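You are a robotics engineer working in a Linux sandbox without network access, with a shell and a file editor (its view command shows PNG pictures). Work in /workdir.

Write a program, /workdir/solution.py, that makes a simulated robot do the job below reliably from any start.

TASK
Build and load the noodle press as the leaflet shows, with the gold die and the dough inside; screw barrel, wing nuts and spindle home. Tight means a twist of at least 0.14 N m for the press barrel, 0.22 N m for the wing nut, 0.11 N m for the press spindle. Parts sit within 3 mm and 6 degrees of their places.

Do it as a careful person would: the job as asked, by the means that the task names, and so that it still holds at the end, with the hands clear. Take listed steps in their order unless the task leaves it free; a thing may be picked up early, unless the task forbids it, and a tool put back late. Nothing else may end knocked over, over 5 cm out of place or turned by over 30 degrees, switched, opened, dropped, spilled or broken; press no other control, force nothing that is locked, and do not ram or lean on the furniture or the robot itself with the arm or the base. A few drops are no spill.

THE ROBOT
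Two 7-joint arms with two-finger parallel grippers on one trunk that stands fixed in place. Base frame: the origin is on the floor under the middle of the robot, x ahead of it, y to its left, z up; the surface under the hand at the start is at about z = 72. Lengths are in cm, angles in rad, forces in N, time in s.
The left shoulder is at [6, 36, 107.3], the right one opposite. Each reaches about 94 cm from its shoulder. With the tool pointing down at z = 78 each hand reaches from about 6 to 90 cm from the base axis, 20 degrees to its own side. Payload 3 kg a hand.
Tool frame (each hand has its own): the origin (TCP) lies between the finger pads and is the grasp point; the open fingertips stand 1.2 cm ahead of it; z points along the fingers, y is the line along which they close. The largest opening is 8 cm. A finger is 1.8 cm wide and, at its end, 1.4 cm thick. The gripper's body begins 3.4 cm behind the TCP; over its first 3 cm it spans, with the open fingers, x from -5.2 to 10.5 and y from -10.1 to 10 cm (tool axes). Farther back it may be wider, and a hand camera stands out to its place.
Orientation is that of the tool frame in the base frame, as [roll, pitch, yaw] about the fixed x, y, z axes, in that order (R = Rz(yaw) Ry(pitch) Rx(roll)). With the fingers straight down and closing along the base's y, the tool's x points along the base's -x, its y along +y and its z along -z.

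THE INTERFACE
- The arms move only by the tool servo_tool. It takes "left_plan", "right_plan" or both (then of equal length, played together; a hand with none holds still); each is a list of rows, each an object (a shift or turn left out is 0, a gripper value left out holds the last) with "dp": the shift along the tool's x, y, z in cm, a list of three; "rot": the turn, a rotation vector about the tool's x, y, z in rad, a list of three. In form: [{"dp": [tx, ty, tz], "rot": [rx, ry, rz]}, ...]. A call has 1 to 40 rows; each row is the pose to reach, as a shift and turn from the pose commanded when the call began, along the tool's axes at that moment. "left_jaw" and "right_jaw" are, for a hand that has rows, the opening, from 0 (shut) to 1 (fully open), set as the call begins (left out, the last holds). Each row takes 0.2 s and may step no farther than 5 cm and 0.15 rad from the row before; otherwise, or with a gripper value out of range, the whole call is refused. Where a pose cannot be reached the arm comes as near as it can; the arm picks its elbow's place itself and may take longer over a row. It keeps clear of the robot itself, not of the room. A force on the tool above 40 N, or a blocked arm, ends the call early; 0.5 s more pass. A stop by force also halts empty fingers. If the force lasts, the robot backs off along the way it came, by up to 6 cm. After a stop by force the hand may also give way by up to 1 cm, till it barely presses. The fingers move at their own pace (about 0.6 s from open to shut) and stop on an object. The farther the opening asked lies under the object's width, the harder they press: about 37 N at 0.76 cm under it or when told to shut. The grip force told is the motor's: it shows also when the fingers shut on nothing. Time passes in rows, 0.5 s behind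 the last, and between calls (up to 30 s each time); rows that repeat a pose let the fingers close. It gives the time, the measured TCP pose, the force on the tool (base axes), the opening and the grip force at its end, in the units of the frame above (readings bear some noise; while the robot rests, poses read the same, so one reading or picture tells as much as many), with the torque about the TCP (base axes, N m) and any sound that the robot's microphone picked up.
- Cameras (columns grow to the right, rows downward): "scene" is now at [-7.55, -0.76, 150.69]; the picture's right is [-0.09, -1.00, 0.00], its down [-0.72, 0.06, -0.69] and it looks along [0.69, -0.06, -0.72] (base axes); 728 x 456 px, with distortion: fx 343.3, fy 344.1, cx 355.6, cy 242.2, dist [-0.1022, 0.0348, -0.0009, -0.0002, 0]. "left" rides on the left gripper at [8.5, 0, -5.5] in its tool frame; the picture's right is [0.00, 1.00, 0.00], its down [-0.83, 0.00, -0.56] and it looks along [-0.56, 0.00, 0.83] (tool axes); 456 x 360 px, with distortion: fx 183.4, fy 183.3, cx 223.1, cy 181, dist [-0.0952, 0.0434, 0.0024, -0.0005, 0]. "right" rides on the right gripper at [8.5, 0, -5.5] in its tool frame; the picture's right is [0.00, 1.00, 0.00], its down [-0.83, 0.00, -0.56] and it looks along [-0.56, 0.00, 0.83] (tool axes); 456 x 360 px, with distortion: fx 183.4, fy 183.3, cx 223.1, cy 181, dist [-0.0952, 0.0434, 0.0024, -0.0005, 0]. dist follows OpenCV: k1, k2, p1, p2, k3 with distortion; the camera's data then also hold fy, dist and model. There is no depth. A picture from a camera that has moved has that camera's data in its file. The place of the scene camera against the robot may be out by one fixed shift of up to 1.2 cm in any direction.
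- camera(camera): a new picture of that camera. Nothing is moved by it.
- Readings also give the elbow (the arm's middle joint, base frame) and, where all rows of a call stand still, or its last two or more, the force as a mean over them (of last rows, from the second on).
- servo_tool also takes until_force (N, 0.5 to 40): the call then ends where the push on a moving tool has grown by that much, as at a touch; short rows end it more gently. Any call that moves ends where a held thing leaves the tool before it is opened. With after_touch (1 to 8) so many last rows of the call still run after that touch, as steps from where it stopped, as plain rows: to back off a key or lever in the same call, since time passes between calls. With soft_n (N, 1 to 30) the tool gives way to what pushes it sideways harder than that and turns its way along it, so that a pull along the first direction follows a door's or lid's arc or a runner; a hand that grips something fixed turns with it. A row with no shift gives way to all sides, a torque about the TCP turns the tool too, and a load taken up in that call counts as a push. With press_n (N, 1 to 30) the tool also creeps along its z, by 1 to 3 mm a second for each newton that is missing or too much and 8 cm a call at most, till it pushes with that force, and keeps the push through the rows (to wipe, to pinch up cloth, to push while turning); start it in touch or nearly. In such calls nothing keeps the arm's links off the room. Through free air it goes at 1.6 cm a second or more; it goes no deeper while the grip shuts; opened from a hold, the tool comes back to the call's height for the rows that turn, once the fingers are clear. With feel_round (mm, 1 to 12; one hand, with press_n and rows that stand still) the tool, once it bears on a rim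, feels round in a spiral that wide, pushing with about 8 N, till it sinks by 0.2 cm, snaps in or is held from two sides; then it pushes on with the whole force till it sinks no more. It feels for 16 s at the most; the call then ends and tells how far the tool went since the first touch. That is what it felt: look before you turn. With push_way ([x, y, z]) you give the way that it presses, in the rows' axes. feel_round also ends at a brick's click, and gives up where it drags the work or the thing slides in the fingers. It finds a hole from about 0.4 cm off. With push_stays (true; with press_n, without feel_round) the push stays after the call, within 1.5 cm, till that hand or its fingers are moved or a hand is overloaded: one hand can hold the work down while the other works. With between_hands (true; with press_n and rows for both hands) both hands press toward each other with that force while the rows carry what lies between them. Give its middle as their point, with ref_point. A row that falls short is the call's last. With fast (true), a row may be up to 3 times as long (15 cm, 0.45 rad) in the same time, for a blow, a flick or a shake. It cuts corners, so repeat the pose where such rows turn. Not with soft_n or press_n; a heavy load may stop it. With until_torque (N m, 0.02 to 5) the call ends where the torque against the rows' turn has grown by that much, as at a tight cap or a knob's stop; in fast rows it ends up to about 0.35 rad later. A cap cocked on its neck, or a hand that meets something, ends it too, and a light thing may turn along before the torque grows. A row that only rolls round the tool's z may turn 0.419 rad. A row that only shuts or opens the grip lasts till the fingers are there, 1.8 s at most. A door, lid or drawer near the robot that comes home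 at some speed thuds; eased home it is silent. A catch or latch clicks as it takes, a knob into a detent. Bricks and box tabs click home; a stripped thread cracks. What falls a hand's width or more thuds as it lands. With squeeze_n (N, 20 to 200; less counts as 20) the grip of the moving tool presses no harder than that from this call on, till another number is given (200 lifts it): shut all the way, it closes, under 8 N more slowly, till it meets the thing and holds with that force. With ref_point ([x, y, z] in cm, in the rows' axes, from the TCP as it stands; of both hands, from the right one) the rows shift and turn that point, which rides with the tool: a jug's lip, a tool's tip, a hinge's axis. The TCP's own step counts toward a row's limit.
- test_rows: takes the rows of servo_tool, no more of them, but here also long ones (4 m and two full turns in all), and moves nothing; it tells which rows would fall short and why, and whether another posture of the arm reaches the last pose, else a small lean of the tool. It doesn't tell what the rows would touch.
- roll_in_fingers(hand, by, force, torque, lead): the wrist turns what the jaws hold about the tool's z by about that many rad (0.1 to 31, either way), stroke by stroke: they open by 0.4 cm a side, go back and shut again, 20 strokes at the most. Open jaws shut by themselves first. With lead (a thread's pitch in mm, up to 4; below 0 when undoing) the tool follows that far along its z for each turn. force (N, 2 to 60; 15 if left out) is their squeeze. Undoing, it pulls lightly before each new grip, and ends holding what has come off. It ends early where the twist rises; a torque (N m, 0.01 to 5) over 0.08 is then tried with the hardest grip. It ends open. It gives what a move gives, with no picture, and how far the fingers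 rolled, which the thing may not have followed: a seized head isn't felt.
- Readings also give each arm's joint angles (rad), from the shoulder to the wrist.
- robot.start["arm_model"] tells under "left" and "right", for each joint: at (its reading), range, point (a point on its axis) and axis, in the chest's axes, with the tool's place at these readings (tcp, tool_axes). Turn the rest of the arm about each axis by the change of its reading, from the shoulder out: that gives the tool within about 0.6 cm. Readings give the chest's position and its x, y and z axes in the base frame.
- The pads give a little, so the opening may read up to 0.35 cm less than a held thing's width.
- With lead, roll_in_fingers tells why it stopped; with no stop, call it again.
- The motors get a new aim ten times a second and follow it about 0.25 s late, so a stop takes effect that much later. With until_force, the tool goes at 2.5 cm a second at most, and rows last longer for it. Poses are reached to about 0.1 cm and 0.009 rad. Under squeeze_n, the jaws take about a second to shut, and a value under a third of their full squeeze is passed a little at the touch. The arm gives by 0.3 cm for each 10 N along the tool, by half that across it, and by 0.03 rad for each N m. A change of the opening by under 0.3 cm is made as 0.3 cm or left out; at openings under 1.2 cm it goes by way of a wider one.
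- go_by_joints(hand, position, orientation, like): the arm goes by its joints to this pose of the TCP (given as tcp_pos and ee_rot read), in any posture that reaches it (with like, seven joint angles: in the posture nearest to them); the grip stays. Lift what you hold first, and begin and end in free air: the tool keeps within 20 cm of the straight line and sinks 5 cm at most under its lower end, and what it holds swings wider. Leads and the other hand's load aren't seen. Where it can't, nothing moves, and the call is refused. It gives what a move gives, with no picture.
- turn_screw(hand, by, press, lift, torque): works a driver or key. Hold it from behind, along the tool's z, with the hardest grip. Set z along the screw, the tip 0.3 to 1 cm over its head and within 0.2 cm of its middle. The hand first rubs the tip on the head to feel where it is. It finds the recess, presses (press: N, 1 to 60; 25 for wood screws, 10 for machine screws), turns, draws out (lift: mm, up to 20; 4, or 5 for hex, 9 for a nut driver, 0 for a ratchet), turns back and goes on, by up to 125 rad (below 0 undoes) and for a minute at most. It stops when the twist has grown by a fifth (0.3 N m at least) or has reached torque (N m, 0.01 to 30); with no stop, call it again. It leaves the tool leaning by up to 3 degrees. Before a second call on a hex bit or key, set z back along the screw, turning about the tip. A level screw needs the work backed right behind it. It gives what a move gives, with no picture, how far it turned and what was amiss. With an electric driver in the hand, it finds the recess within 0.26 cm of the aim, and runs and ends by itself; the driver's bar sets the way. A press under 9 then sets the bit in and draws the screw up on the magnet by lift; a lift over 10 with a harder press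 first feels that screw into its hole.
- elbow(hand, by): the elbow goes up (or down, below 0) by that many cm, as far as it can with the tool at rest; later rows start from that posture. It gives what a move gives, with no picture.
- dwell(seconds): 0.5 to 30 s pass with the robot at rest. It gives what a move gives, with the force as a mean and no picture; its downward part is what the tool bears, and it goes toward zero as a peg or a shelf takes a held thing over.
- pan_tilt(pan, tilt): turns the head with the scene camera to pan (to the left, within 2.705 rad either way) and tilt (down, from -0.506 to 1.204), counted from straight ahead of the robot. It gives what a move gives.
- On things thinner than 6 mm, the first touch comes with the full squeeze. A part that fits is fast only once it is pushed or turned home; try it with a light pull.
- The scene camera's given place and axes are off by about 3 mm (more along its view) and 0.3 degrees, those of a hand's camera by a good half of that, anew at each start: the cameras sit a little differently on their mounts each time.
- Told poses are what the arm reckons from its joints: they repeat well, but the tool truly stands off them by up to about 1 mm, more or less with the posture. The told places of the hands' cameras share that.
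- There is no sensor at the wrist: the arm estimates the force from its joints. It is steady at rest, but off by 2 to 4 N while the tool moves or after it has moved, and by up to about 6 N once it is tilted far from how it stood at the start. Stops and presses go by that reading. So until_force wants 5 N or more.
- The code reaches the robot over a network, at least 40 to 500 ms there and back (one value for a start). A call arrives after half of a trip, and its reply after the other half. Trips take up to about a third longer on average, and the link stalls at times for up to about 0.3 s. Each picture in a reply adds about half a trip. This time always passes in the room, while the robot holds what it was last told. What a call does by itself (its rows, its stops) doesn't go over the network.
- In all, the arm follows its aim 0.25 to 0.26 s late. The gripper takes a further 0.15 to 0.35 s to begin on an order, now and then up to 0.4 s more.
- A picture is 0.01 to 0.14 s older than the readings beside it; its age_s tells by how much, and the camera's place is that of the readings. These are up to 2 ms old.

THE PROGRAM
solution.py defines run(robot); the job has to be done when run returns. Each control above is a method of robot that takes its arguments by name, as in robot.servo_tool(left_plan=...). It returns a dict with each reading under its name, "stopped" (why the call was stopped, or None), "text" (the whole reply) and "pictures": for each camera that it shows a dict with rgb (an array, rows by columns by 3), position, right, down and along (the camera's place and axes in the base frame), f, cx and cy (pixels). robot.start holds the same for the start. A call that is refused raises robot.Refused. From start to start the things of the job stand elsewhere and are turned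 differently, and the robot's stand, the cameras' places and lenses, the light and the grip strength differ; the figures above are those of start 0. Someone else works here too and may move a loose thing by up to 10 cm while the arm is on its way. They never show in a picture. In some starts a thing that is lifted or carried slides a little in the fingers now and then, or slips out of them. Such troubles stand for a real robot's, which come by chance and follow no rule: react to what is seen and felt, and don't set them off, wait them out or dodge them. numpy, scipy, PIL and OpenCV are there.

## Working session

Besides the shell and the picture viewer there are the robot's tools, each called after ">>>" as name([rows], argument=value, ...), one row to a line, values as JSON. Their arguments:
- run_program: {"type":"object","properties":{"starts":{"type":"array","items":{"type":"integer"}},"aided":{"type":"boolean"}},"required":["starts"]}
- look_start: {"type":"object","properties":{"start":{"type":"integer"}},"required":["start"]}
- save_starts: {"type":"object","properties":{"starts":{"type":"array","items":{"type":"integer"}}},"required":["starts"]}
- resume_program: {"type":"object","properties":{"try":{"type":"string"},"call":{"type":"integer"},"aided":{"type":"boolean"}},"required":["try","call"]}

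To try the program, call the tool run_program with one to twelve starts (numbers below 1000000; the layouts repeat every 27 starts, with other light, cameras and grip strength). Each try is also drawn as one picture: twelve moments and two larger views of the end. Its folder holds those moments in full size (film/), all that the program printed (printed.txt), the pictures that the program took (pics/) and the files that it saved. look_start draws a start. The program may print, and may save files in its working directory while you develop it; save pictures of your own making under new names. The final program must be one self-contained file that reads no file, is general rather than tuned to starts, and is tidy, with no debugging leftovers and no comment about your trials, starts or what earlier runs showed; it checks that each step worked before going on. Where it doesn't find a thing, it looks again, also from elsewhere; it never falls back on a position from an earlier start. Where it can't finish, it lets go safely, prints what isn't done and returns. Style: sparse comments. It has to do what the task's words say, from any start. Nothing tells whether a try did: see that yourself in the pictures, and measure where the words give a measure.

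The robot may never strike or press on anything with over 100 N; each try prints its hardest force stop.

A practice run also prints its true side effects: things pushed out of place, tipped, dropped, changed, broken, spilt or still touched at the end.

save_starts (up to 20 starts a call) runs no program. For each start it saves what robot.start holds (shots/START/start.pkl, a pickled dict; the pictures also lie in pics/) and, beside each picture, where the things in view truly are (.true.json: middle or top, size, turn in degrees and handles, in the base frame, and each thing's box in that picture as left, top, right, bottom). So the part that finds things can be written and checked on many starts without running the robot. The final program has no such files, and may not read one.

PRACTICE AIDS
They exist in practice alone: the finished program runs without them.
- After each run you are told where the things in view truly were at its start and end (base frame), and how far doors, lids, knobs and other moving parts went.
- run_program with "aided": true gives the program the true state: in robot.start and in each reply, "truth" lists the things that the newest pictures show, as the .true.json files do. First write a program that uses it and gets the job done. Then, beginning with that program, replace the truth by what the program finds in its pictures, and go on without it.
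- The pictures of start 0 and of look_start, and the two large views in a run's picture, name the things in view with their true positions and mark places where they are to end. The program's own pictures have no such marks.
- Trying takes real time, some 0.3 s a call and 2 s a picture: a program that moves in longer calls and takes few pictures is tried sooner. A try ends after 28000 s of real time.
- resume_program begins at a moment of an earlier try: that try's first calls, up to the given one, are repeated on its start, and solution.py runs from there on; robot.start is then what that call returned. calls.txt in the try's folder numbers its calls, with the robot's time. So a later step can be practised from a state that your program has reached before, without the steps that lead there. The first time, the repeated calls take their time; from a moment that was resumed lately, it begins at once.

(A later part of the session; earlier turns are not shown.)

```bash
cd /workdir; cat src/10_geometry.py src/20_shapes.py src/30_body.py
```

```text
"""Builds and loads the noodle press. Lengths in cm, angles in rad, poses as 4 x 4 matrices in the base frame."""
import itertools
from collections import namedtuple
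from functools import cached_property

import cv2
import numpy as np
from scipy.spatial.transform import Rotation

X, Y, Z = np.eye(3)
DOWN = np.diag([-1.0, 1.0, -1.0])
TABLE = 72.0


class Trouble(Exception):
    """A step did not work this time."""


# ---------------------------------------------------------------- geometry

def turn(vector):
    vector = np.asarray(vector, float)
    return Rotation.from_rotvec(vector.reshape(-1, 3)).as_matrix().reshape(vector.shape[:-1] + (3, 3))


def rotvec(R):
    return Rotation.from_matrix(R[..., :3, :3]).as_rotvec()


def pose(p=(0, 0, 0), R=np.eye(3)):
    p, R = np.asarray(p, float), np.asarray(R, float)
    T = np.zeros(np.broadcast_shapes(p.shape[:-1], R.shape[:-2]) + (4, 4))
    T[..., :3, :3], T[..., :3, 3], T[..., 3, 3] = R, p, 1
    return T


def inv(T):
    return np.linalg.inv(T)


def carry(T, points):
    return points @ np.swapaxes(T[..., :3, :3], -1, -2) + T[..., None, :3, 3]


def shifted(T, by):
    return pose(T[..., :3, 3] + by, T[..., :3, :3])


def spin(angle):
    return pose(R=turn(np.multiply.outer(angle, Z)))


def dot(a, b):
    return np.sum(a * b, -1)


def norm(v):
    return np.linalg.norm(v, axis=-1)


def unit(v):
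    return v / np.maximum(norm(v), 1e-9)[..., None]


def across(v, axis):
    return v - dot(v, axis)[..., None] * axis


def level(angle):
    return np.stack([np.cos(angle), np.sin(angle), np.zeros_like(angle, float)], -1)


def wrap(angle, period=2 * np.pi):
    return (angle + period / 2) % period - period / 2


def swing(a, b):
    """Rotation vector of the shortest turn from direction a to direction b."""
    axis = np.cross(a, b)
    axis = np.where(norm(axis)[..., None] > 1e-6, axis, np.cross(a, [0.6, 0.8, 0]))
    return unit(axis) * np.arccos(np.clip(dot(a, b), -1, 1))[..., None]


def heading(T):
    return np.arctan2(T[..., 1, 0], T[..., 0, 0])


def tool(p, yaw, lean=(0, 0, 0)):
    return pose(p, turn(lean) @ turn(np.multiply.outer(yaw, Z)) @ DOWN)


# ---------------------------------------------------------------- shapes of the kit

class Solid:
    """A convex prism along its frame's z; a round one may taper."""

    def __init__(self, outline, z0, z1, frame=pose(), taper=1.0, is_round=False):
        outline = np.asarray(outline, float)
        low = np.c_[outline * taper, np.full(len(outline), z0)]
        high = np.c_[outline, np.full(len(outline), z1)]
        sides = unit(np.cross(np.roll(high, -1, 0) - high, high - low))
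        edges = []
        for i in range(len(outline)):
            j = (i + 1) % len(outline)
            edges += [(high[i], high[j], sides[i], Z, True), (low[i], low[j], sides[i], -Z, True),
                      (low[j], high[j], sides[i], sides[j], not is_round)]
        self.edges = [(*carry(frame, np.array(e[:2])), frame[:3, :3] @ e[2], frame[:3, :3] @ e[3], e[4]) for e in edges]
        self.normals = np.vstack([sides, Z, -Z]) @ frame[:3, :3].T
        self.offsets = dot(self.normals, carry(frame, np.vstack([high, high[0], low[0]])))
        self.corners = carry(frame, np.vstack([low, high]))
        lo, hi = high.min(0) - [0, 0, z1 - z0], high.max(0)
        self.to_local, self.half, self.is_round = inv(frame @ pose((lo + hi) / 2)), (hi - lo) / 2, is_round

    def inside(self, count):
        middle = self.corners.mean(0)
        rim = (self.corners + np.multiply.outer([0, 0.25, 0.5, 0.75], np.roll(self.corners, 1, 0) - self.corners)).reshape(-1, 3)
        return middle + 0.7 * (rim[::1 + len(rim) // count] - middle)

    def distance(self, points):
        q = np.abs(carry(self.to_local, points))
        q = np.c_[np.hypot(q[:, 0], q[:, 1]), q[:, 2]] - self.half[1:] if self.is_round else q - self.half
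        return norm(np.maximum(q, 0)) + np.minimum(q.max(1), 0)

    def hides(self, points, eye, grown):
        gap = points @ self.normals.T - self.offsets - grown
        rate = (eye - points) @ self.normals.T
        t = -gap / np.where(np.abs(rate) < 1e-9, 1e-9, rate)
        return np.where(rate < -1e-9, t, 0).max(1).clip(0) < np.where(rate < -1e-9, 1, t).min(1)


def ring(r, n=24):
    return r * level(np.arange(n) * 2 * np.pi / n)[:, :2]


def disc(r, z0, z1, x=0.0, r0=None):
    return Solid(ring(r * 1.005), z0, z1, pose([x, 0, 0]), (r0 or r) / r, True)


def slab(sx, sy, z0, z1, x=0.0, y=0.0):
    return Solid(np.array([[1, 1], [-1, 1], [-1, -1], [1, -1]]) * [sx / 2, sy / 2], z0, z1, pose([x, y, 0]))


def mouth(r, z, x=0.0, facing=1):
    """The edge of a hole in a flat face."""
    points = np.c_[ring(r * 1.015, 12) + [x, 0], np.full(12, z)]
    return [(a, b, facing * Z, facing * Z, True) for a, b in zip(points, np.roll(points, -1, 0))]


class Shape:
    def __init__(self, solids, mouths=(), spacing=0.4, tinted=1):
        self.solids = solids
        rows = []
        for a, b, n1, n2, sharp in sum([s.edges for s in solids] + list(mouths), []):
            count = max(1, round(norm(b - a) / spacing))
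            for k in range(count):
                rows.append([*(a + (b - a) * (k + 0.5) / count), *unit(b - a), *n1, *n2, sharp, norm(b - a) / count])
        rows = np.array(rows)
        self.points, self.tangents, self.faces1, self.faces2 = (rows[:, i:i + 3] for i in (0, 3, 6, 9))
        self.sharp, self.lengths = rows[:, 12] > 0, rows[:, 13]
        self.corners = np.vstack([s.corners for s in solids])
        self.radius = norm(self.corners).max()
        self.core = np.vstack([solid.inside(33 // tinted) for solid in solids[:tinted]])
        chosen, gap = [], np.full(len(rows), 9.0)
        while gap.max() > 1.0:
            chosen.append(self.points[gap.argmax()])
            gap = np.minimum(gap, norm(self.points - chosen[-1]))
        self.hull = np.array(chosen)


def wing(side):
    outline = np.array([(0.7, 0.2), (1.1, 0.3), (1.9, 1.1), (1.9, 2.1), (1.2, 2.1), (0.7, 1.2)]) - [0, 1.05]
    return Solid(outline, -0.17, 0.17, spin(np.pi * (side < 0)) @ pose(R=turn(X * np.pi / 2)))


def holes(r, z0, z1, xs=(0,)):
    return [mouth(r, z, x, facing) for x in xs for z, facing in ((z0, -1), (z1, 1))]


POST = 7.0
SHAPES = {
    'board': Shape([slab(63.9, 29.9, -0.6, 0)], spacing=2),
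    'rails': Shape([slab(0.96, 15.9, 0, 1.2, x) for x in (-4.5, 4.5)], spacing=1),
    'block': Shape([slab(5, 5, 0, 2.75)], [mouth(0.69, 2.75)]),
    'leaflet': Shape([slab(44, 19.3, 0, 0.5, y=9.3),
                      Solid([(22, 30), (-22, 30), (-22, 0), (22, 0)], -0.3, 0.4, pose(R=turn(X * 1.1)))], spacing=3),
    'stand': Shape([slab(19.92, 10.92, 0, 1.2)]
                   + [disc(r, z0, z1, x) for x in (-POST, POST)
                      for r, z0, z1 in ((0.93, 1.2, 6.55), (0.64, 6.55, 15.55), (0.36, 15.55, 18.25))],
                   [mouth(2.87, 1.2)], spacing=0.6),
    'cup': Shape([disc(2.86, -1.85, 1.75, r0=2.5)], [mouth(2.58, 1.75)]),
    'bridge': Shape([slab(17.56, 5.78, -0.8, 0.15), disc(2.16, 0.15, 0.75)],
                    [mouth(1.85, 0.75), *holes(0.71, -0.8, 0.15, (-POST, POST))], spacing=0.6),
    'die': Shape([disc(1.76, -0.5, 0.42)]),
    'ribbon die': Shape([disc(1.76, -0.5, 0.42)]),
    'barrel': Shape([disc(2.65, -2.9, -1.65), disc(2.04, -1.65, 2.87)], [mouth(1.77, 2.87), mouth(2.2, -2.9, facing=-1)], tinted=2),
    'dough': Shape([disc(1.43, -1.55, 1.4)]),
    'piston': Shape([disc(1.6, -1.45, -0.5), disc(0.87, -0.5, 1.38)]),
    'yoke': Shape([slab(17.54, 2.97, -0.6, 0.55)], holes(0.46, -0.6, 0.55, (-POST, POST)) + holes(0.63, -0.6, 0.55), spacing=0.6),
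    'nut': Shape([disc(0.8, -1.05, 0.06), wing(1), wing(-1)], holes(0.4, -1.05, 0.06), spacing=0.3, tinted=3),
    'spindle': Shape([Solid(ring(2.24, 6)[:, ::-1] * [-1, 1], 1.58, 3.1), disc(0.52, -3.1, 1.58)]),
    'elbow room': Shape([disc(6, -2, 2)], spacing=3),
    'pads': Shape([slab(1.73, 0.92, -0.47, 1.04, y=y) for y in (-4.46, 4.46)], spacing=0.2),
    'finger': Shape([slab(1.8, 1.45, -0.5, 1.1, y=0.68),
                     Solid([(1.4, 0.1), (0.9, -0.4), (2.1, -3.5), (3.7, -3.5), (3.0, -1.5)], -0.95, 0.95, pose(R=np.array([Y, Z, X]).T))]),
}


class Thing:
    def __init__(self, kind, T):
        self.kind, self.shape, self.T = kind, SHAPES[kind], T

    @property
    def p(self):
        return self.T[:3, 3]

    @property
    def up(self):
        """The vertical in the thing's own axes."""
        return self.T[2, :3]


def clearance(balls, things):
    """The least gap between each set of balls (x, y, z, r) and the things."""
    flat = balls.reshape(-1, 4)
    gaps = np.full(len(flat), 3.0)
    for thing in things:
        corners = carry(thing.T, thing.shape.corners)
        near = np.flatnonzero(flat[:, 2] - flat[:, 3] < corners[:, 2].max() + 3)
        outside = np.maximum(corners.min(0) - flat[near, :3], flat[near, :3] - corners.max(0)).max(1)
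        near = near[outside < flat[near, 3] + 3]
        if len(near):
            local = carry(inv(thing.T), flat[near, :3])
            for solid in thing.shape.solids:
                gaps[near] = np.minimum(gaps[near], solid.distance(local) - flat[near, 3])
    return gaps.reshape(balls.shape[:-1]).min(-1)


# ---------------------------------------------------------------- the arm's reach and bulk

SIDES = {'right': 1, 'left': -1}
UPPER_ARM, FOREARM, WRIST_OFFSET, WRIST_BACK = 32.66, 39.28, 8.8, 20.7
ROLL_RANGE = (-3.45, 1.9)
TIP = 1.25
PALM = np.array([(0, y, z, r) for y in np.linspace(-8.3, 8.3, 9) for z, r in ((-5.3, 2.0), (-8.0, 2.3))]
                + [(x, y, -4.3, 0.9) for x in (-1, 1) for y in (-9.2, 9.2)]
                + [(-3.7, 0, -6, 2), (9.4, 0, -6.2, 1.9), (3.5, 0, -8.8, 1), (5.3, 0, -8, 1), (7.1, 0, -7.2, 1)]
                + [(0, 0, z, 4.6) for z in (-13, -16.5, -20.5, -25)] + [(0, y, -12.7, 2.6) for y in (-6.5, 6.5)])
FINGER = np.array([(x, y, z, 0.45) for x in (-0.45, 0.45) for y in (0.45, 0.95) for z in (0.8, 0.0)]
                  + [(0, 1.1, -1.2, 0.95), (0, 1.6, -2.5, 1.05)])
TIPS = np.array([(x, y, TIP, 0) for x in (-0.9, 0.9) for y in (0, 1.4)])


def paired(balls, opening):
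    """Both fingers' balls at each opening."""
    one = balls + np.multiply.outer(np.asarray(opening) / 2, [0, 1, 0, 0])[..., None, :]
    return np.concatenate([one, one * [1, -1, 1, 1]], -2)


def placed(T, balls):
    centres = carry(T, balls[..., :3])
    return np.concatenate([centres, np.broadcast_to(balls[..., 3:], centres.shape[:-1] + (1,))], -1)


def posture(hand, T):
    """For tool poses: the reach to spare, the last joint's angle and the balls of wrist and forearm."""
    side = SIDES[hand]
    shoulder = np.array([6, -36 * side, 107.3])
    x, z = T[..., :3, 0], T[..., :3, 2]
    joint = T[..., :3, 3] - WRIST_BACK * z
    back = unit(across(shoulder - joint, z))
    for settled in (False, True):
        wrist = joint + WRIST_OFFSET * back
        span, line = norm(wrist - shoulder), unit(wrist - shoulder)
        bend = np.arccos(np.clip((span ** 2 + FOREARM ** 2 - UPPER_ARM ** 2) / (2 * span * FOREARM), -1, 1)) + 0.21
        forearm = np.cos(bend)[..., None] * line - np.sin(bend)[..., None] * unit(across(Z, line))
        if not settled:
            back = -unit(across(forearm + line, z))
    in_plane = np.hypot(dot(line, back), dot(line, z))
    pitch = np.arctan2(-dot(line, back), dot(line, z)) - np.arccos(np.clip(np.cos(bend) / in_plane, -1, 1))
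    roll = wrap(side * np.arctan2(dot(np.cross(back, x), z), dot(back, x)) + 0.785) - 0.785
    spare = np.minimum.reduce([UPPER_ARM + FOREARM - 0.15 - span, 10 * (pitch + 0.45),
                               10 * (roll - ROLL_RANGE[0]), 10 * (ROLL_RANGE[1] - roll)])
    inner = side * np.cross(z, back)
    links = [(wrist - b * back + i * inner - f * forearm, r) for b, i, f, r in (
        (4.4, 0, 0, 5.0), (0, 0, 0, 5.4), (0, 4, 0, 5.6), (0, 8, 0, 5.2), (0, 8.5, 6, 3.6), (0, 8.5, 11, 3.4),
        (0, 6, 17, 4.4), (0, 0, 23, 6.2), (0, 0, 31, 6.2))]
    balls = np.stack([np.concatenate([c, np.full(c.shape[:-1] + (1,), r)], -1) for c, r in links], -2)
    return spare, roll, balls
```

```bash
cd /workdir; cat src/40_planning.py
```

```text
# ---------------------------------------------------------------- choosing grasps and resting places

FIXED = ('board', 'rails', 'block', 'leaflet', 'stand')
ROUND = ('cup', 'die', 'barrel', 'dough', 'piston', 'spindle')
BARS = ('bridge', 'yoke')
STAND_LEEWAY = 4.3
SEAT_HEIGHT = {'cup': 2.8, 'bridge': 7.4, 'die': 8.1, 'barrel': 10.5, 'dough': 10.2, 'piston': 13.3, 'yoke': 16.2,
               'nut': 17.85, 'spindle': 18.0}

# axis: the part's axis along which the fingers close (None: across a round part); rise: the TCP above the anchor
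Hold = namedtuple('Hold', 'axis anchor rise width opening use cost pinch', defaults=('', 0, False))
STANDING_HOLDS = {
    'cup': [Hold(None, (0, 0, 0), 1.0, 5.5, 7.4, 'seat')],
    'bridge': [Hold(Y, (x, 0, 0), 0.6, 5.8, 7.6, '', abs(x)) for x in (0, -2.5, 2.5, -4.5, 4.5)]
    + [Hold(Y, (0, y, 0), 0.65, 1.75, 2.5, 'seat', 0, True) for y in (-2.03, 2.03)],
    'die': [Hold(None, (0, 0, 0), 1.05, 3.6, 5.2, 'seat')],
    'barrel': [Hold(None, (0, 0, 0), 2.3, 4.0, 6.0, 'seat'), Hold(None, (0, 0, 0), 2.8, 5.3, 7.0, '', 9)],
    'dough': [Hold(None, (0, 0, 0), 0.8, 2.78, 4.6, 'seat')],
    'piston': [Hold(None, (0, 0, 0), 1.5, 1.68, 3.6, 'seat'), Hold(None, (0, 0, 0), 0.0, 3.2, 4.8, '', 4)],
    'yoke': [Hold(Y, (x, 0, 0), 0.8, 3.0, 4.6, 'seat' if abs(x) < 3 else '', abs(x)) for x in (0, -2.5, 2.5, -5, 5, -7, 7)],
    'nut': [Hold(X, (0, 0, 0), 0.85, 3.8, 5.2, 'seat')],
    'spindle': [Hold(None, (0, 0, 2.35), 0.45, 4.2, 6.2, 'seat')],
}
LYING_HOLDS = {
    'cup': [Hold(None, (0, 0, 0.6), 0.2, 5.3, 7.4, 'tip up')],
    'bridge': [Hold(Z, (x, 0, -0.3), 2.0, 1.0, 3.0) for x in (-3.5, 3.5)],
    'die': [Hold(None, (0, 0, 0.3), 0.2, 3.6, 5.2, 'tip up')],
    'barrel': [Hold(None, (0, 0, 1.2), 0.2, 4.0, 6.2, 'tip up')],
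    'dough': [Hold(None, (0, 0, 0.4), 0.1, 2.78, 4.6, 'tip up')],
    'piston': [Hold(None, (0, 0, 1.0), 0.1, 1.68, 3.8, 'tip up'), Hold(None, (0, 0, -0.7), 0.2, 3.2, 4.8, '', 2)],
    'yoke': [Hold(Z, (0, 0, 0), 1.0, 1.2, 3.2)],
    'nut': [Hold(Z, (0, 0, -0.25), 0.0, 1.56, 4.0), Hold(X, (0, 0, 0.75), 0.0, 3.7, 5.2, 'tip up', 3)],
    'spindle': [Hold(None, (0, 0, 2.45), 0.1, 4.2, 6.2, 'tip up', 1), Hold(None, (0, 0, 0.3), 0.4, 1.0, 3.4),
                Hold(Z, (0, 0, 2.35), 1.95, 1.6, 3.8, '', 6)],
}
Grasp = namedtuple('Grasp', 'hand T hold opening in_hand cost')
Move = namedtuple('Move', 'grasp place cost')


def standing(part):
    return abs(part.up[2]) > 0.7


def floor_height(points, world):
    """The height of the table, board or stand base under each point."""
    height = np.full(points.shape[:-1], TABLE)
    for thing in world:
        if thing.kind in ('board', 'stand'):
            plate = thing.shape.solids[0]
            local = carry(plate.to_local @ inv(thing.T), points)
            top = carry(thing.T, plate.corners)[:, 2].max()
            height = np.where((np.abs(local[..., :2]) < plate.half[:2] + 0.1).all(-1), np.maximum(height, top), height)
    return height


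def tip_room(T, openings, world):
    tips = np.concatenate([placed(T, paired(TIPS, o))[..., :3] for o in openings], -2)
    return (tips[..., 2] - floor_height(tips, world)).min(-1)


def bulk(hand, T):
    spare, _, arm = posture(hand, T)
    return spare, np.concatenate([placed(T, PALM), arm], -2)


def room(balls, world):
    """Clearance from the things and the table."""
    return np.minimum(clearance(balls, world), (balls[..., 2] - balls[..., 3]).min(-1) - TABLE)


def strain(hand, T, opening, world):
    """How awkward each tool pose is; infinite where it is out of reach or touches something."""
    cost = np.full(len(T), np.inf)
    spare, balls = bulk(hand, T)
    ok = np.flatnonzero(spare > 0)
    if len(ok):
        gap = room(balls[ok], world)
        fingers = placed(T[ok], paired(FINGER, np.broadcast_to(opening, len(T))[ok]))
        play = clearance(fingers, [t for t in world if t.kind != 'board'])
        cost[ok] = np.where((gap < 0.3) | (play < 0.05), np.inf,
                            5 * (1.5 - gap).clip(0) + 25 * (0.8 - gap).clip(0) + 12 * (0.6 - play).clip(0)
                            + 2 * (2 - spare[ok]).clip(0))
    return cost


def grasp_poses(part, hold, pitches, turn_step, twists=(0,), backs=(0,)):
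    """Tool poses for one hold, with the twist of the fingers against the part, the pitch and the shortfall."""
    axis = part.T[:3, 2]
    upward = axis * np.sign(axis[2]) if standing(part) else Z
    if hold.axis is None and standing(part):
        closings, twists = unit(across(level(np.arange(0, 2 * np.pi - 0.01, turn_step)), upward)), (0,)
    else:
        along = np.cross(Z, axis) if hold.axis is None else part.T[:3, :3] @ hold.axis
        closings = np.outer([1, -1], unit(across(along, upward)))
    index, twist, pitch, back = (a.ravel() for a in np.meshgrid(range(len(closings)), twists, pitches, backs))
    y = np.einsum('nij,nj->ni', turn(np.outer(twist, Z)), closings[index])
    z = np.einsum('nij,nj->ni', turn(y * pitch[:, None]), -unit(across(Z, y)))
    p = carry(part.T, np.array([hold.anchor], float)) + hold.rise * upward - back[:, None] * unit(across(z, Z))
    return pose(p, np.stack([np.cross(y, z), y, z], -1)), twist, pitch, back


def grasps(part, world, hands, use=None, fine=False, most=40):
    """The workable grasps of a part, best first. With use, only those for seating it or for tipping it up."""
    found = []
    for hold in (STANDING_HOLDS if standing(part) else LYING_HOLDS)[part.kind]:
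        if hold.use != use and (use or hold.pinch):
            continue
        pitches = np.radians([0] if use == 'seat' else [-51, -47, -43, 43, 47, 51] if use else
                             np.arange(-50, 51, 2.5 if fine else 12.5))
        twists = np.radians(np.arange(-45, 46, 3)) if fine and part.kind in ('nut', 'spindle', 'yoke') else (0,)
        T, twist, pitch, back = grasp_poses(part, hold, pitches, np.radians(3 if fine else 15), twists,
                                            (0, 0.5) if fine else (0,))
        opening = np.minimum(hold.opening + 1.5 * np.abs(twist), 8)
        lift = (0.08 - tip_room(T, (opening, hold.width), world)).clip(0)
        T[:, 2, 3] += lift
        anchor = carry(part.T, np.array([hold.anchor], float))[0]
        lowest_tip = placed(T, paired(TIPS, hold.width))[..., 2].min(-1)
        too_high = (lowest_tip - anchor[2] - max(0, hold.rise - 1.1) + 0.3).clip(0)
        base = hold.cost + 4 * np.abs(pitch) * (not use) + 14 * np.abs(twist) + 8 * back + 3 * lift + 15 * too_high
        keep = np.flatnonzero((too_high < 0.55) & ((use != 'tip up') | (T[:, :3, 2] @ part.T[:3, 2] < 0)))
        for hand in hands:
            cost = base[keep] + strain(hand, T[keep], opening[keep], world)
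            order = np.argsort(cost)[:min(most, np.isfinite(cost).sum())]
            if not len(order):
                continue
            way = shifted(T[keep[order], None], np.outer([0, 1.2, 2.5, 5], Z))
            wide = np.repeat(opening[keep[order], None], 4, 1)
            free = np.isfinite(strain(hand, way.reshape(-1, 4, 4), wide.ravel(), world)).reshape(-1, 4)
            free &= clearance(placed(way, PALM), [part]) > 0.1
            free &= hold.pinch | (clearance(placed(way, paired(FINGER, wide)), [part]) > -0.1)
            for i in order[free.all(1)]:
                k = keep[i]
                gripped = pose(anchor) @ spin(twist[k]) @ pose(-anchor) @ part.T
                found.append(Grasp(hand, T[k], hold, opening[k], inv(T[k]) @ gripped, cost[i]))
    return sorted(found, key=lambda g: g.cost)


def any_grasps(part, world):
    found = grasps(part, world, SIDES)
    if not found or found[0].cost > 12:
        found = sorted(found + grasps(part, world, SIDES, fine=True), key=lambda g: g.cost)
    return found


def seats(kind, stand, stud=0.0):
    """The poses in which a part sits right on the stand."""
    turns = np.array([0, np.pi]) if kind in BARS else np.arange(48) * np.pi / 24
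    return stand.T @ pose([stud, 0, SEAT_HEIGHT[kind]]) @ spin(turns)


def finished_press(stand):
    return [Thing(kind, seats(kind, stand)[0]) for kind in ('cup', 'bridge', 'barrel', 'yoke')]


def seat_strain(hand, in_hand, width, targets, world):
    """How awkward it is to bring the held part down to each target, as far as the fingers go."""
    T = targets @ inv(in_hand)
    things = [t for t in world if t.kind not in ('cup', 'die', 'barrel', 'dough', 'piston') or norm(t.p - targets[0, :3, 3]) > 8]
    rise = np.clip(95 - T[0, 2, 3], 1, 9)
    return np.max([strain(hand, shifted(T, h * Z), width + 0.8, things) for h in (0.7, rise / 2, rise)], 0)


def seating_hands(kind, targets, world):
    """The hands that can best seat this kind of part."""
    sample = Thing(kind, targets[0])
    costs = dict.fromkeys(SIDES, np.inf)
    for hold, hand in itertools.product([h for h in STANDING_HOLDS[kind] if h.use == 'seat'], SIDES):
        for T in grasp_poses(sample, hold, [0], np.pi)[0]:
            costs[hand] = min(costs[hand], seat_strain(hand, inv(T) @ sample.T, hold.width, targets, world).min())
    return [hand for hand in SIDES if costs[hand] < min(costs.values()) + 3]


def resting_poses(part, world, upright):
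    """Where the part could be put down, and a cost for each pose."""
    headings = spin(np.arange(24) * np.pi / 12)
    R = part.T[:3, :3]
    if upright:
        R = turn(swing(R[:, 2], Z)) @ R
        headings = headings @ spin(-heading(R))
    if part.kind == 'spindle' and upright:
        block = next(t for t in world if t.kind == 'block')
        return shifted(headings @ pose(R=R), block.p + 4.0 * Z), np.zeros(24)
    board = next(t for t in world if t.kind == 'board')
    others = [t for t in world if t is not board]
    grid = np.array([(x, y, 0) for x in np.arange(-29, 29.1, 1.45) for y in np.arange(-12.5, 7, 1.3)])
    spots = carry(board.T, grid) - (part.shape.corners @ R.T)[:, 2].min() * Z
    spots = spots[clearance(np.c_[spots, np.full(len(spots), 2.0)][:, None], others) > 0]
    poses = shifted(headings @ pose(R=R), spots[:, None])
    hull = part.shape.hull[::2]
    outline = carry(poses[:, :1] if part.kind in ROUND and upright else poses, hull[(hull @ R.T)[:, 2] < 1.5])
    edge = (board.shape.solids[0].half[:2] - np.abs(carry(inv(board.T), outline))[..., :2]).min((-1, -2))
    gap = clearance(np.concatenate([outline, np.full(outline.shape[:-1] + (1,), 0.4)], -1), others)
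    overhang = 3.5 if part.kind in BARS else -0.8
    cost = np.where((gap < 0.4) | (edge < -overhang), np.inf, 3 * (2.4 - gap).clip(0) + 2 * (1.5 - edge).clip(0))
    cost = np.broadcast_to(cost + 0.08 * norm(spots - part.p)[:, None], poses.shape[:2])
    return poses[np.isfinite(cost)], cost[np.isfinite(cost)]


def following_grasps(kind, T, use, world):
    """The grasps for this use on a part resting at T, in the part's frame, with their openings."""
    sample, found = Thing(kind, T), []
    for hold in (STANDING_HOLDS if standing(sample) else LYING_HOLDS)[kind]:
        if hold.use == use and hold.anchor[0] == 0:
            G = grasp_poses(sample, hold, np.radians([-47, 47] if use == 'tip up' else [0]), np.pi / 2)[0]
            G[:, 2, 3] += (0.08 - tip_room(G, (hold.width,), [t for t in world if t.kind == 'board'])).clip(0)
            found += [(inv(T) @ g, hold.opening) for g in G if use == 'seat' or g[:3, 2] @ T[:3, 2] < 0 < g[2, 0]]
    return found


def place_strain(grasp, poses, world, slants):
    """Tool poses that put the held part down, if need be slanted toward how it was taken, and how awkward each is."""
    cost, best = np.full(len(poses), np.inf), poses.copy()
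    level_poses, centre = poses @ inv(grasp.in_hand), poses[:, :3, 3]
    lean = swing(level_poses[:, :3, 2], -Z)
    for slant in slants:
        T = pose(centre + 0.7 * slant * Z, turn(unit(lean) * slant)) @ pose(-centre) @ level_poses
        drop = (0.03 - tip_room(T, (grasp.opening, grasp.hold.width), world)).clip(0)
        T[:, 2, 3] += drop
        here = strain(grasp.hand, T, grasp.opening, world) + 16 * slant + np.where(drop > 0.7, np.inf, 10 * drop)
        best[here < cost], cost = T[here < cost], np.minimum(cost, here)
        if np.min(cost) < 2:
            break
    return best, cost + 3 * norm(lean)


def plan_move(part, world, options, upright, follow=None, future=()):
    """The best way to put the part down elsewhere. follow: the hands and the use of the grasp that is to come next."""
    later = [*world, *future]
    poses, base = resting_poses(part, later, upright) if options else ([], None)
    if not len(poses):
        return None
    nexts = list(itertools.product(follow[0], following_grasps(part.kind, poses[0], follow[1], world))) if follow else []
    if nexts:
        near = np.any([posture(hand, poses @ G)[0] > 0.5 for hand, (G, _) in nexts], 0)
        poses, base = poses[near], base[near]
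    slants = (0, 0.13, 0.26) if upright and part.kind != 'spindle' else (0,)
    best, tried, after = None, [], np.full(len(poses), np.nan if nexts else 0.0)
    for grasp in options:
        if not len(poses) or len(tried) >= 10 or best and (grasp.cost > best.cost - 4 or len(tried) >= 4):
            break
        if any(g.hand == grasp.hand and g.hold is grasp.hold and g.T[2, :3] @ grasp.T[2, :3] > 0.995
               and (part.kind in ROUND and standing(part) or g.T[:3, 1] @ grasp.T[:3, 1] > 0.9) for g in tried):
            continue
        tried.append(grasp)
        spare, roll, _ = posture(grasp.hand, poses @ inv(grasp.in_hand))
        cost = grasp.cost + base + 0.8 * np.abs(roll - posture(grasp.hand, grasp.T)[1])
        order = np.flatnonzero(spare > -1)[np.argsort(cost[spare > -1])][:1500]
        for batch in np.split(order, range(150, len(order), 300)):
            if not len(batch) or best and cost[batch[0]] > best.cost - 4:
                break
            new = batch[np.isnan(after[batch])]
            if len(new):
                after[new] = np.min([strain(hand, poses[new] @ G, opening, later) for hand, (G, opening) in nexts], 0)
            batch = batch[np.isfinite(after[batch])]
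            if len(batch):
                T, total = place_strain(grasp, poses[batch], world, slants)
                total += cost[batch] + after[batch]
                if total.min() < (best.cost if best else np.inf):
                    best = Move(grasp, T[total.argmin()], total.min())
    return best


def plan_step(part, world, hands, targets, future=(), leeway=0):
    """The next thing to do with a part: a grasp to seat it (no place), or a move that brings that nearer."""
    if part.up[2] > 0.997 - 0.0003 * leeway and targets is not None:
        for grasp in grasps(part, world, hands, 'seat')[:12]:
            if grasp.cost < 22 + leeway and np.isfinite(seat_strain(grasp.hand, grasp.in_hand, grasp.hold.width, targets, world)).any():
                return Move(grasp, None, grasp.cost)
    if part.up[2] < -0.7 or part.kind in BARS and not standing(part):
        return None
    if part.kind == 'spindle':
        hands = ['right' if next(t for t in world if t.kind == 'block').p[1] < 0 else 'left']
    if standing(part):
        upright, use = True, 'seat'
    else:
        move = plan_move(part, world, grasps(part, world, SIDES, 'tip up'), True, (hands, 'seat'), future)
        if move and move.cost < 30 + leeway:
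            return move
        upright, use = False, 'tip up'
    options = any_grasps(part, world)
    return (plan_move(part, world, options, upright, (hands, use), future)
            or plan_move(part, world, options, upright, (list(SIDES), use), future))


def stand_strain(stand):
    """How hard it is for the right hand to work over the stand's middle, and for either hand over its studs."""
    def spare(hand, x, z):
        return posture(hand, tool(carry(stand.T, np.array([[x, 0, z]]))[0], 0.0))[0]

    studs = min(max(spare(hand, x, 21) for hand in SIDES) for x in (-POST, POST))
    return 25 * max(0, 1.0 - spare('right', 0, 23.5)) + 25 * max(0, 0.45 - studs)


def plan_shift(stand, home, world, part=None):
    """Plans to lift the stand by one post and slide it, so that it is in reach and the part can be grasped."""
    others = [t for t in world if t is not stand]
    options = grasps(part, [t for t in others if t is not part], SIDES, fine=True, most=700) if part else []
    balls = np.array([bulk(g.hand, g.T)[1] for g in options[:1500]])
    base = np.array([g.cost for g in options[:1500]])
    rim = stand.shape.hull[stand.shape.hull[:, 2] < 1.3]
    loose = [t for t in others if t.kind != 'board']

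    def rim_gap(T):
        return clearance(placed(T, np.c_[rim, np.zeros(len(rim))])[None], loose)[0]

    def worth(T):
        moved = Thing('stand', T)
        cost = stand_strain(moved) + (norm(T[:3, 3] - home) > STAND_LEEWAY) * (6 if part else 30)
        if part:
            gap = clearance(balls, [moved]) if len(balls) else np.zeros(0)
            cost += np.min(base + 5 * (1.5 - gap).clip(0) + 25 * (0.9 - gap).clip(0) + 30 * (gap < 0.4), initial=99)
        return cost

    best, least = None, worth(stand.T) - 3
    for end in (-1, 1):
        post, pivot = carry(stand.T, np.array([[end * POST, 0, 15.2], [-end * 10, 0, 15.2]]))
        T = tool(post, np.arange(24) * np.pi / 12)
        grips = [(strain(hand, T, 3.2, others) + np.abs(posture(hand, T)[1] + 0.8) * 0.3, hand) for hand in SIDES]
        costs, hand = min(grips, key=lambda g: g[0].min())
        for dx, dy in itertools.product((0, -2, -4, -6), np.arange(-9, 9.1, 1.0)) if np.isfinite(costs.min()) else ():
            step = np.array([dx, dy, 0.0])
            motion = pose(post + step, turn(swing(unit(post - pivot), unit(post + step - pivot)))) @ pose(-post)
            grip = T[costs.argmin()]
            if rim_gap(motion @ stand.T) < min(0.5, rim_gap(stand.T) - 0.1) or posture(hand, motion @ grip)[0] < 0.3:
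                continue
            cost = worth(motion @ stand.T) + 0.4 * abs(dy) + 1.2 * abs(dx)
            if cost < least:
                best, least = Move(Grasp(hand, grip, None, 3.2, inv(grip) @ stand.T, 0), motion @ grip, cost), cost
    return best
```

```bash
cd /workdir; cat src/70_cell.py src/80_steps.py
```

```text
# ---------------------------------------------------------------- keeping track of the work place

KIT = ('bridge', 'yoke', 'cup', 'piston', 'die', 'spindle', 'ribbon die', 'barrel', 'dough', 'nut', 'nut')
LEAST_SCORE = {**dict.fromkeys(('board', 'stand', *KIT), 0.5), 'die': 0.45, 'dough': 0.3, 'spindle': 0.3, 'ribbon die': 0.55}
CAMERA, CAMERA_SLOPE = np.array([8.5, 0, -5.5]), 0.594
LOOKOUTS = {'left': [(59, 20, 0.33), (69, 22, 0.42), (67, 7, 0.42), (59, 2, 0.33)],
            'right': [(59, -19, 0.33), (68, -17, 0.42), (69, -40, 0.42), (59, -42, 0.33)]}


def aimed(eye, yaw, slope):
    """The tool pose that puts the camera at eye, looking along yaw at this slope from the vertical."""
    R = turn(np.multiply.outer(yaw, Z)) @ turn(np.multiply.outer(CAMERA_SLOPE - slope, Y)) @ DOWN
    return pose(eye - R @ CAMERA, R)


def best_fit(thing, steps, views, world, slack, basis=np.eye(3)):
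    """The best of the fits that start from where the thing is expected, and from these steps away."""
    starts = [Thing(thing.kind, moved(thing.T, np.kron(np.eye(2), basis) @ step)) for step in np.vstack([np.zeros(6), *steps])]
    fits = [fit(start, views, world, slack, basis=basis) for start in starts]
    return max(fits, key=lambda f: f.share + 0.03 * (f is fits[0]))


def rating(thing, views, known):
    return match(thing, np.zeros((1, 3)), views, clue_maps(thing.kind, views, known))[0]


class Cell:
    def __init__(self, robot):
        self.robot, self.reply = robot, robot.start
        self.hands = {name: Hand(self, name) for name in SIDES}
        self.fixed, self.built, self.loose, self.mirages = [], [], [], []
        self.stand = self.home = None

    def obstacles(self, *without):
        return [t for t in (*self.fixed, self.stand, *self.built, *self.loose) if t and t not in without]

    def make_way(self, hand):
        for other in self.hands.values():
            if other is not hand and not other.parked:
                other.park()

    def known(self, kind):
        return next(t for t in self.obstacles() if t.kind == kind)

    def missing(self):
        kinds = list(KIT)
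        for thing in self.built + self.loose:
            kinds.remove(thing.kind)
        return kinds

    def overview(self):
        views = []
        for hand in sorted(self.hands.values(), key=lambda h: (h.parked, h.name)):
            taken = []
            for x, y, slope in LOOKOUTS[hand.name]:
                hand.go(aimed(np.array([x, y, 105]), 0, slope), 8)
                taken.append(hand.look())
            if not hand.lens.calibrated:
                calibrate(taken)
            views += taken
        return views

    def survey(self):
        """Looks over the whole table and brings the list of things up to date."""
        views = self.overview()
        if not self.stand:
            self.find_furnishings(views)
        for part in list(self.loose):
            thing, score = self.locate(part, views, 2.5)
            note('again', part.kind, score, thing)
            if score < LEAST_SCORE[part.kind]:
                self.loose.remove(part)
            elif norm(thing.p - part.p) > 0.5:
                part.T = thing.T
        for kind in self.missing():
            thing, score = find(kind, views, self.obstacles() + [t for t in self.mirages if t.kind == kind])
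            note('survey', kind, score, thing)
            if score >= LEAST_SCORE[kind]:
                self.loose.append(thing)
        for kind in self.missing():
            self.search_closely(kind, views)

    def find_furnishings(self, views):
        board, score = find('board', views, [])
        if score < LEAST_SCORE['board']:
            raise Trouble('the board was not found')
        fixed = furnishings(board)
        stand, score = find('stand', views, fixed)
        if score < LEAST_SCORE['stand']:
            raise Trouble('the stand was not found')
        self.fixed, self.stand, self.home = fixed + find_leaflet(views, [*fixed, stand]), stand, stand.p.copy()

    def search_closely(self, kind, views):
        for spot in spots(kind, views, clue_maps(kind, views, self.obstacles()), None, 0):
            if self.search_near(kind, spot, 3):
                return

    def search_near(self, kind, spot, within):
        spot = np.r_[spot[:2], floor_height(spot[None], self.obstacles())[0] + 1.5]
        views = self.look_at(spot, 2)
        thing, score = find(kind, views, self.obstacles(), spot, within) if views else (None, 0)
        note('closely', kind, score, thing)
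        if score >= LEAST_SCORE[kind]:
            self.loose.append(thing)
        return score >= LEAST_SCORE[kind]

    def look_for(self, hand, part):
        """Finds a part that has got away: straight under where it was, near by, or anywhere."""
        views, known = [hand.look()], self.obstacles()
        over_barrel = self.built and self.built[-1].kind == 'barrel' and norm((part.p - self.stand.p)[:2]) < 4
        if part.kind == 'dough' and over_barrel and self.dough_is_in(self.look_at(self.built[-1].p + 3 * Z)):
            return self.loose.append(Thing('dough', seats('dough', self.stand)[0]))
        drops = np.arange(0, footing(part, known)[0] + 0.5, 0.25)
        scores = match(part, -np.outer(drops, Z), views, clue_maps(part.kind, views, [])) if len(drops) else np.zeros(0)
        candidates = [find(part.kind, views, known, part.p, 4)]
        for drop in drops[np.argsort(-scores)[:2]]:
            thing = fit(Thing(part.kind, shifted(part.T, -drop * Z)), views, known, [0.3, 0.3, 0.3, 0.05, 0.05, 0.1]).thing
            if clearance(np.r_[thing.p, 1.0][None], [t for t in known if t.kind != 'board']) < 2 + 3 * (part.kind in BARS):
                candidates.append((thing, rating(thing, views, []) - 0.1))
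        thing, score = max(candidates, key=lambda c: c[1])
        note('lost', part.kind, score, thing, [c[1] for c in candidates])
        if score >= LEAST_SCORE[part.kind]:
            self.loose.append(thing)
        elif not self.search_near(part.kind, part.p, 12):
            self.survey()

    def look_at(self, point, count=1, hands=SIDES):
        """Views of a point from near by, each from another side."""
        yaw, slope, far = (a.ravel() for a in np.meshgrid(np.arange(24) * np.pi / 12, (0.2, 0.4, 0.6, 0.8), (15, 19, 24)))
        eyes = point - far[:, None] * (np.sin(slope)[:, None] * level(yaw) - np.cos(slope)[:, None] * Z)
        T, cost, views = aimed(eyes, yaw, slope), 0.6 * far + 5 * np.abs(slope - 0.5), []
        for thing in self.obstacles():
            local = carry(inv(thing.T), np.vstack([point, eyes]))
            cost += 10 * np.any([solid.hides(local[1:], local[0], 0.8) for solid in thing.shape.solids], 0)
        for _ in range(count):
            costs = {hand: cost + 3 * strain(hand.name, T, 8.0, self.obstacles()) + 4 * hand.parked
                     + np.abs(posture(hand.name, T)[1] - hand.roll) for hand in map(self.hands.get, hands)}
            hand = min(costs, key=lambda h: costs[h].min())
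            best = costs[hand].argmin()
            if np.isfinite(costs[hand][best]):
                hand.go(T[best], 8)
                views.append(hand.look())
                cost += 2 * (7 - norm(eyes - eyes[best])).clip(0)
        return views

    def locate(self, part, views, within):
        known = self.obstacles(part)
        if part.p[2] < 78 and not (part.kind == 'spindle' and part.up[2] > 0.9):
            return find(part.kind, views, known, part.p, within + 3 * (part.kind in BARS))
        thing = best_fit(part, np.outer([-0.35, 0.35], np.eye(6)[5]), views, known, [0.3, 0.3, 0.3, 0.03, 0.03, 0.2]).thing
        return thing, rating(thing, views, [])

    def inspect(self, part, grasp):
        """Looks at the part from above the grasp and corrects its pose. False if it is not where it was."""
        hand, least, views = self.hands[grasp.hand], LEAST_SCORE[part.kind], []
        for rise, opening in ((11, 8), (5, grasp.opening)):
            hand.go(shifted(grasp.T, rise * Z), opening)
            views.append(hand.look())
            thing, score = self.locate(part, views[-1:], 2.5)
            note('look', part.kind, score, thing)
            if score < 0.85 * least:
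                thing, score = self.locate(part, views[-1:], 12)
                note('wide', part.kind, score, thing)
            if score >= least and norm(thing.p - part.p) > 1.5:
                part.T = thing.T
                return False
        thing, score = self.locate(part, views, 2.5)
        note('both', part.kind, score, thing)
        if score < 0.85 * least:
            self.loose.remove(part)
            self.mirages.append(part)
            if not self.search_near(part.kind, part.p, 12):
                self.survey()
            return False
        part.T = thing.T
        return True

    def dough_is_in(self, views):
        """The empty bore mirrors the gold die; dough that is stuck in the mouth is bright."""
        barrel, shares = self.known('barrel'), []
        points = barrel.p + np.c_[ring(0.9, 12), np.full(12, 1.25)]
        for view in views:
            at_mouth = points + (view.eye - points) * 1.65 / (view.eye[2] - points[0, 2])
            uv = view.project(points[norm((at_mouth - barrel.p)[:, :2]) < 1.55])
            if len(uv):
                shares += list(lookup(view.likeness('die') + view.likeness('dough'), uv[None]).ravel())
        note('bore', 'dough', np.mean(shares), None, len(shares))
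        return len(shares) > 2 and np.mean(shares) < 0.45

    def follow_stand(self, views, world, slack=0.25):
        """Corrects the pose of the stand, and with it that of the parts on it."""
        result = fit(self.stand, views, [t for t in world if t is not self.stand], [slack, slack, 0.06, 0, 0, slack / 10],
                     (1.2 * slack, 0.6 * slack, 0.15, 0.06, 0.0))
        note('stand', 'stand', result.share, result.thing, result.sight)
        motion = shifted(result.thing.T, (self.stand.p - result.thing.p) * Z) @ inv(self.stand.T)
        for thing in (self.stand, *self.built):
            thing.T = motion @ thing.T
        return result.share

    def follow_load(self, hand, view):
        """Corrects how the part sits in the fingers, and tells how well it is seen there."""
        slides = [sign * step for sign in (-1, 1) for step in np.diag([0.6, 0, 0.6, 0, 0.15, 0])[[0, 2, 4]]]
        result = best_fit(hand.held, slides, [view], [], [0.25, 0.04, 0.1, 0.005, 0.03, 0.05], hand.T[:3, :3])
        note('held', hand.load.kind, result.share, result.thing, result.sight, (inv(hand.T) @ result.thing.T - hand.load.T)[:3, 3], rating(result.thing, [view], []))
        hand.load.T = inv(hand.T) @ result.thing.T
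        return rating(result.thing, [view], [])


# ---------------------------------------------------------------- the steps of the leaflet

DESCENTS = {
    'cup': Descent(0.4, 0.6, -0.3, 0), 'bridge': Descent(11.7, 0.6, -0.3, 3), 'die': Descent(0.6, 0.35, 0.1, 3),
    'barrel': Descent(1.1, 0.9, 0.2, 0), 'dough': Descent(4.8, 4.2, 3.8, 0), 'piston': Descent(1.6, 0.9, 0.25, 0),
    'yoke': Descent(2.7, 0.5, -0.3, 3), 'nut': Descent(1.5, 1.1, 0.4, 5), 'spindle': Descent(2.0, 1.4, 0.45, 4)}
# turn, travel: how far the part turns and sinks at the least; rise: the TCP above it; opening, jaw: to wind back and to drive it
Thread = namedtuple('Thread', 'tight turn travel rise opening jaw pace options')
THREADS = {
    'barrel': Thread(0.14, 18, 0.2, 2.75, 5.0, 0, 0.3, dict(squeeze_n=FIRM_GRIP, until_torque=0.55)),
    'nut': Thread(0.22, 44, 0.7, 0.42, 4.7, 1.9, 0.4, dict(squeeze_n=FIRM_GRIP, until_torque=0.8)),
    'spindle': Thread(0.11, 28, 0.6, 2.7, 5.2, 0, 0.25, dict(squeeze_n=LIGHT_GRIP, until_torque=0.5, press_n=3))}
TWIST_MARGIN = 0.25
# the half-open fingers drive a nut's wings like a fork: the wings' lag behind them as a stroke begins and ends
FORK_LAG = (0.25, 0.66)


def sweep(hand, p, opening, world):
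    """The widest range of yaws in which the hand can turn about the vertical through p, from its anticlockwise end."""
    side = SIDES[hand.name]
    yaws = np.sort(np.arctan2(p[1] + 36 * side, p[0] - 6) - side * np.linspace(*ROLL_RANGE, 108))[::-1]
    cost = strain(hand.name, tool(p, yaws), opening, world)
    runs = [list(run) for free, run in itertools.groupby(range(len(yaws)), lambda i: cost[i] < cost.min() + 14) if free]
    if not runs:
        raise Trouble('the hand cannot turn over the press')
    longest = max(runs, key=len)
    return yaws[longest[0]], yaws[longest[-1]]


def choose_seat(cell, hand, stud):
    kind = hand.load.kind
    targets = seats(kind, cell.stand, stud)
    T = targets @ inv(hand.load.T)
    cost = seat_strain(hand.name, hand.load.T, hand.grasp.hold.width, targets, cell.obstacles())
    roll = posture(hand.name, T)[1]
    if kind in ('nut', 'spindle'):
        cost += 3 * SIDES[hand.name] * roll
    else:
        cost += 0.5 * np.abs(roll - hand.roll)
    if not np.isfinite(cost.min()):
        raise Trouble(f'the {kind} cannot be brought to its place')
    return cost.argmin()


def seat(cell, hand, stud):
    """Carries the held part over its place, measures both there and lowers it. Returns the pose of the seat."""
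    kind, choice = hand.load.kind, choose_seat(cell, hand, stud)
    descent = DESCENTS[kind]

    def goal():
        return seats(kind, cell.stand, stud)[choice] @ inv(hand.load.T)

    for attempt in range(4):
        expected = goal()
        hand.go(shifted(expected, (descent.rim + 2) * Z))
        view = hand.look()
        if cell.follow_load(hand, view) < LEAST_SCORE[kind] / 2:
            raise Trouble(f'the {kind} is not in the fingers as it was taken')
        cell.follow_stand([view], [*cell.obstacles(), hand.held])
        if (attempt or norm((goal() - expected)[:3, 3]) < 0.35) and lower(hand, goal() @ hand.load.T, descent):
            return goal() @ hand.load.T
    raise Trouble(f'the {kind} did not go into its place')


def twirl(hand, angle, pace, jaw=None, at=None, **options):
    """Turns the hand clockwise about its own axis, once the fingers have moved and it stands at the point."""
    waits = 2 * (jaw is not None or at is not None)
    angles = np.r_[np.zeros(waits), np.linspace(0, angle, int(np.ceil(abs(angle) / pace)) + 1)[1:]]
    shift = np.zeros(3) if at is None else carry(inv(hand.T), at[None])[0]
    return hand.send([shift] * len(angles), np.outer(angles, Z), jaw, **options) if len(angles) else None


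def wind_back(hand, point, yaw, opening):
    twirl(hand, hand.yaw - yaw, 0.4, opening, point)
    hand.settle(tool(point, yaw), 0.13)


def resists(hand, twist):
    """Grips and turns on in small steps; true once the part stands against this twist."""
    hand.set_jaw(0)
    for _ in range(7):
        twirl(hand, 0.03, 0.1)
        note('more', 'screw', hand.twist, None, hand.opening, hand.reading('grasp_force'), twist)
        if hand.twist > twist:
            return True
    return False


def start_thread(cell, hand, nut):
    """Turns the nut by the tips of its wings with a light push, so that the thread takes."""
    last = sweep(hand, nut.p + 0.3 * Z, THREADS['nut'].opening, cell.obstacles(nut))[1]
    twirl(hand, max(hand.yaw - last - 0.3, 0), 0.4, press_n=4, squeeze_n=LIGHT_GRIP)
    nut.T = pose(nut.p) @ spin(hand.yaw + np.pi / 2)


def screw(cell, hand, part):
    """Turns the part stroke by stroke; true once it is tight."""
    thread, forked = THREADS[part.kind], part.kind == 'nut'
    first, last = sweep(hand, part.p + thread.rise * Z, thread.opening, cell.obstacles(part))
    note('sweep', part.kind, first, None, last)
    turned, idle = 0.0, [0.0]
    while turned < 1.7 * thread.turn:
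        centre = part.p + (thread.rise + thread.travel * max(0, 1 - turned / thread.turn)) * Z
        start = first - (first - heading(part.T) + FORK_LAG[0]) % np.pi * forked
        wind_back(hand, centre, start, thread.opening)
        tight = thread.tight + TWIST_MARGIN + np.median(idle)
        if turned > thread.turn and resists(hand, tight):
            return True
        stopped = twirl(hand, hand.yaw - last - 0.22, thread.pace, thread.jaw, **thread.options)
        note('stroke', part.kind, turned, None, hand.twist, hand.opening, hand.reading('grasp_force'), (stopped or '')[15:60], hand.p - part.p, hand.reading('contact_force'))
        turned += max(start - hand.yaw - np.ptp(FORK_LAG) * forked, 1)
        part.T = pose(part.p) @ spin(hand.yaw + FORK_LAG[1])
        if not stopped:
            idle.append(hand.twist)
        elif 'torque' in stopped and resists(hand, tight):
            return True
    return False


STEPS = [('cup', 0), ('bridge', 0), ('die', 0), ('barrel', 0), ('dough', 0), ('piston', 0), ('yoke', 0),
         ('nut', POST), ('nut', -POST), ('spindle', 0)]


def is_near(part, place, height):
    off = part.p - place
    return norm(off[:2]) < (0.2 if part.kind == 'cup' else 0.35) and abs(off[2]) < height and part.up[2] > 0.99


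def sits_right(cell, part, views):
    cell.follow_stand(views, cell.obstacles())
    if part.kind == 'dough':
        return cell.dough_is_in(views)
    turns = np.outer([-0.35, 0.35], np.eye(6)[5]) * (part.kind in THREADS)
    thing = best_fit(part, turns, views, cell.obstacles(part), [0.3, 0.3, 0.2, 0.03, 0.03, 0.2]).thing
    note('seated', part.kind, rating(thing, views, []), thing, thing.p - part.p)
    return rating(thing, views, []) > (0.68 if part.kind == 'die' else 0.35) and is_near(thing, part.p, 0.3)


def reach_for(cell, part, stud):
    """Brings a hand down around a part that is on its thread."""
    world, thread = cell.obstacles(part), THREADS[part.kind]
    hand = cell.hands[seating_hands(part.kind, seats(part.kind, cell.stand, stud), world)[0]]
    centre = part.p + (thread.rise + thread.travel) * Z
    goal = tool(centre, np.mean(sweep(hand, centre, thread.opening, world)))
    hand.go(shifted(goal, 5 * Z), thread.opening + 0.6)
    if hand.touch_down(goal, 9, 0.4):
        raise Trouble(f'the fingers did not get down beside the {part.kind}')
    return hand


def install(cell, kind, stud):
    place = seats(kind, cell.stand, stud)[0]
    part = next((t for t in cell.built + cell.loose if t.kind == kind and is_near(t, place[:3, 3], 0.55)), None)
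    if part is None:
        hand = bring(cell, kind, stud)
        part, hand.load = Thing(kind, seat(cell, hand, stud)), None
        cell.built.append(part)
        if kind == 'nut':
            start_thread(cell, hand, part)
    else:
        if part in cell.loose:
            cell.loose.remove(part)
            cell.built.append(part)
        part.T = place @ spin((heading(part.T) - heading(place)) * (kind == 'nut'))
        if kind not in THREADS:
            return
        hand = reach_for(cell, part, stud)
    tight = kind not in THREADS or screw(cell, hand, part)
    hand.set_jaw(THREADS[kind].opening if kind in THREADS else min(hand.grasp.hold.width + 1.0, hand.grasp.hold.opening))
    hand.rise(6)
    if not (sits_right(cell, part, [hand.look()]) or sits_right(cell, part, cell.look_at(part.p + Z, 2, [hand.name]))):
        cell.built.remove(part)
        cell.look_for(hand, Thing(kind, shifted(part.T, (5 if kind == 'dough' else 1.5) * Z)))
        raise Trouble(f'the {kind} is not in its place')
    if not tight:
        raise Trouble(f'the {kind} is not tight')


def set_aside(cell, hand):
    grasp = hand.grasp
    taken = Thing(hand.load.kind, grasp.T @ grasp.in_hand)
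    move = plan_move(taken, cell.obstacles(), [grasp], standing(taken))
    put_down(cell, hand, move.place if move else grasp.T)


def recover(cell, thoroughly):
    """Leaves the hands empty and in free air, and finds out where things are now."""
    for hand in cell.hands.values():
        if hand.load and still_holds(cell, hand):
            set_aside(cell, hand)
        elif hand.load:
            part, hand.load = hand.held, None
            hand.set_jaw(hand.grasp.opening)
            hand.rise(np.clip(part.p[2] + 9 - hand.p[2], 3, 9) if part.p[2] < 85 else 2)
            cell.look_for(hand, part)
        elif not hand.parked:
            if hand.reading('grasp_force') > 1:
                hand.set_jaw(hand.opening + 1)
            hand.rise(np.clip(98 - hand.p[2], 0, 5))
    if thoroughly:
        cell.survey()


def persist(cell, name, action):
    """Tries a step until it works; false if it will not."""
    for attempt in range(7):
        try:
            if attempt:
                recover(cell, attempt in (3, 5))
            action()
            return True
        except (Trouble, cell.robot.Refused) as trouble:
            print(f'{name}: {trouble}')
    return False


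def withdraw(cell):
    for hand in cell.hands.values():
        try:
            if hand.load:
                hand.touch_down(shifted(hand.T, (TABLE + 1.5 - hand.p[2]) * Z), 8, 0.5)
                release(hand, hand.grasp.opening)
            if not hand.parked:
                hand.park()
        except (Trouble, cell.robot.Refused) as trouble:
            print(f'the {hand.name} hand could not withdraw: {trouble}')


def run(robot):
    cell = Cell(robot)
    to_do = list(STEPS)
    if persist(cell, 'preparation', lambda: prepare(cell)) or cell.stand:
        while to_do and persist(cell, to_do[0][0], lambda: install(cell, *to_do[0])):
            to_do.pop(0)
    withdraw(cell)
    print('Not done: ' + ', '.join(kind for kind, _ in to_do) if to_do else 'The press is built and loaded.')
```

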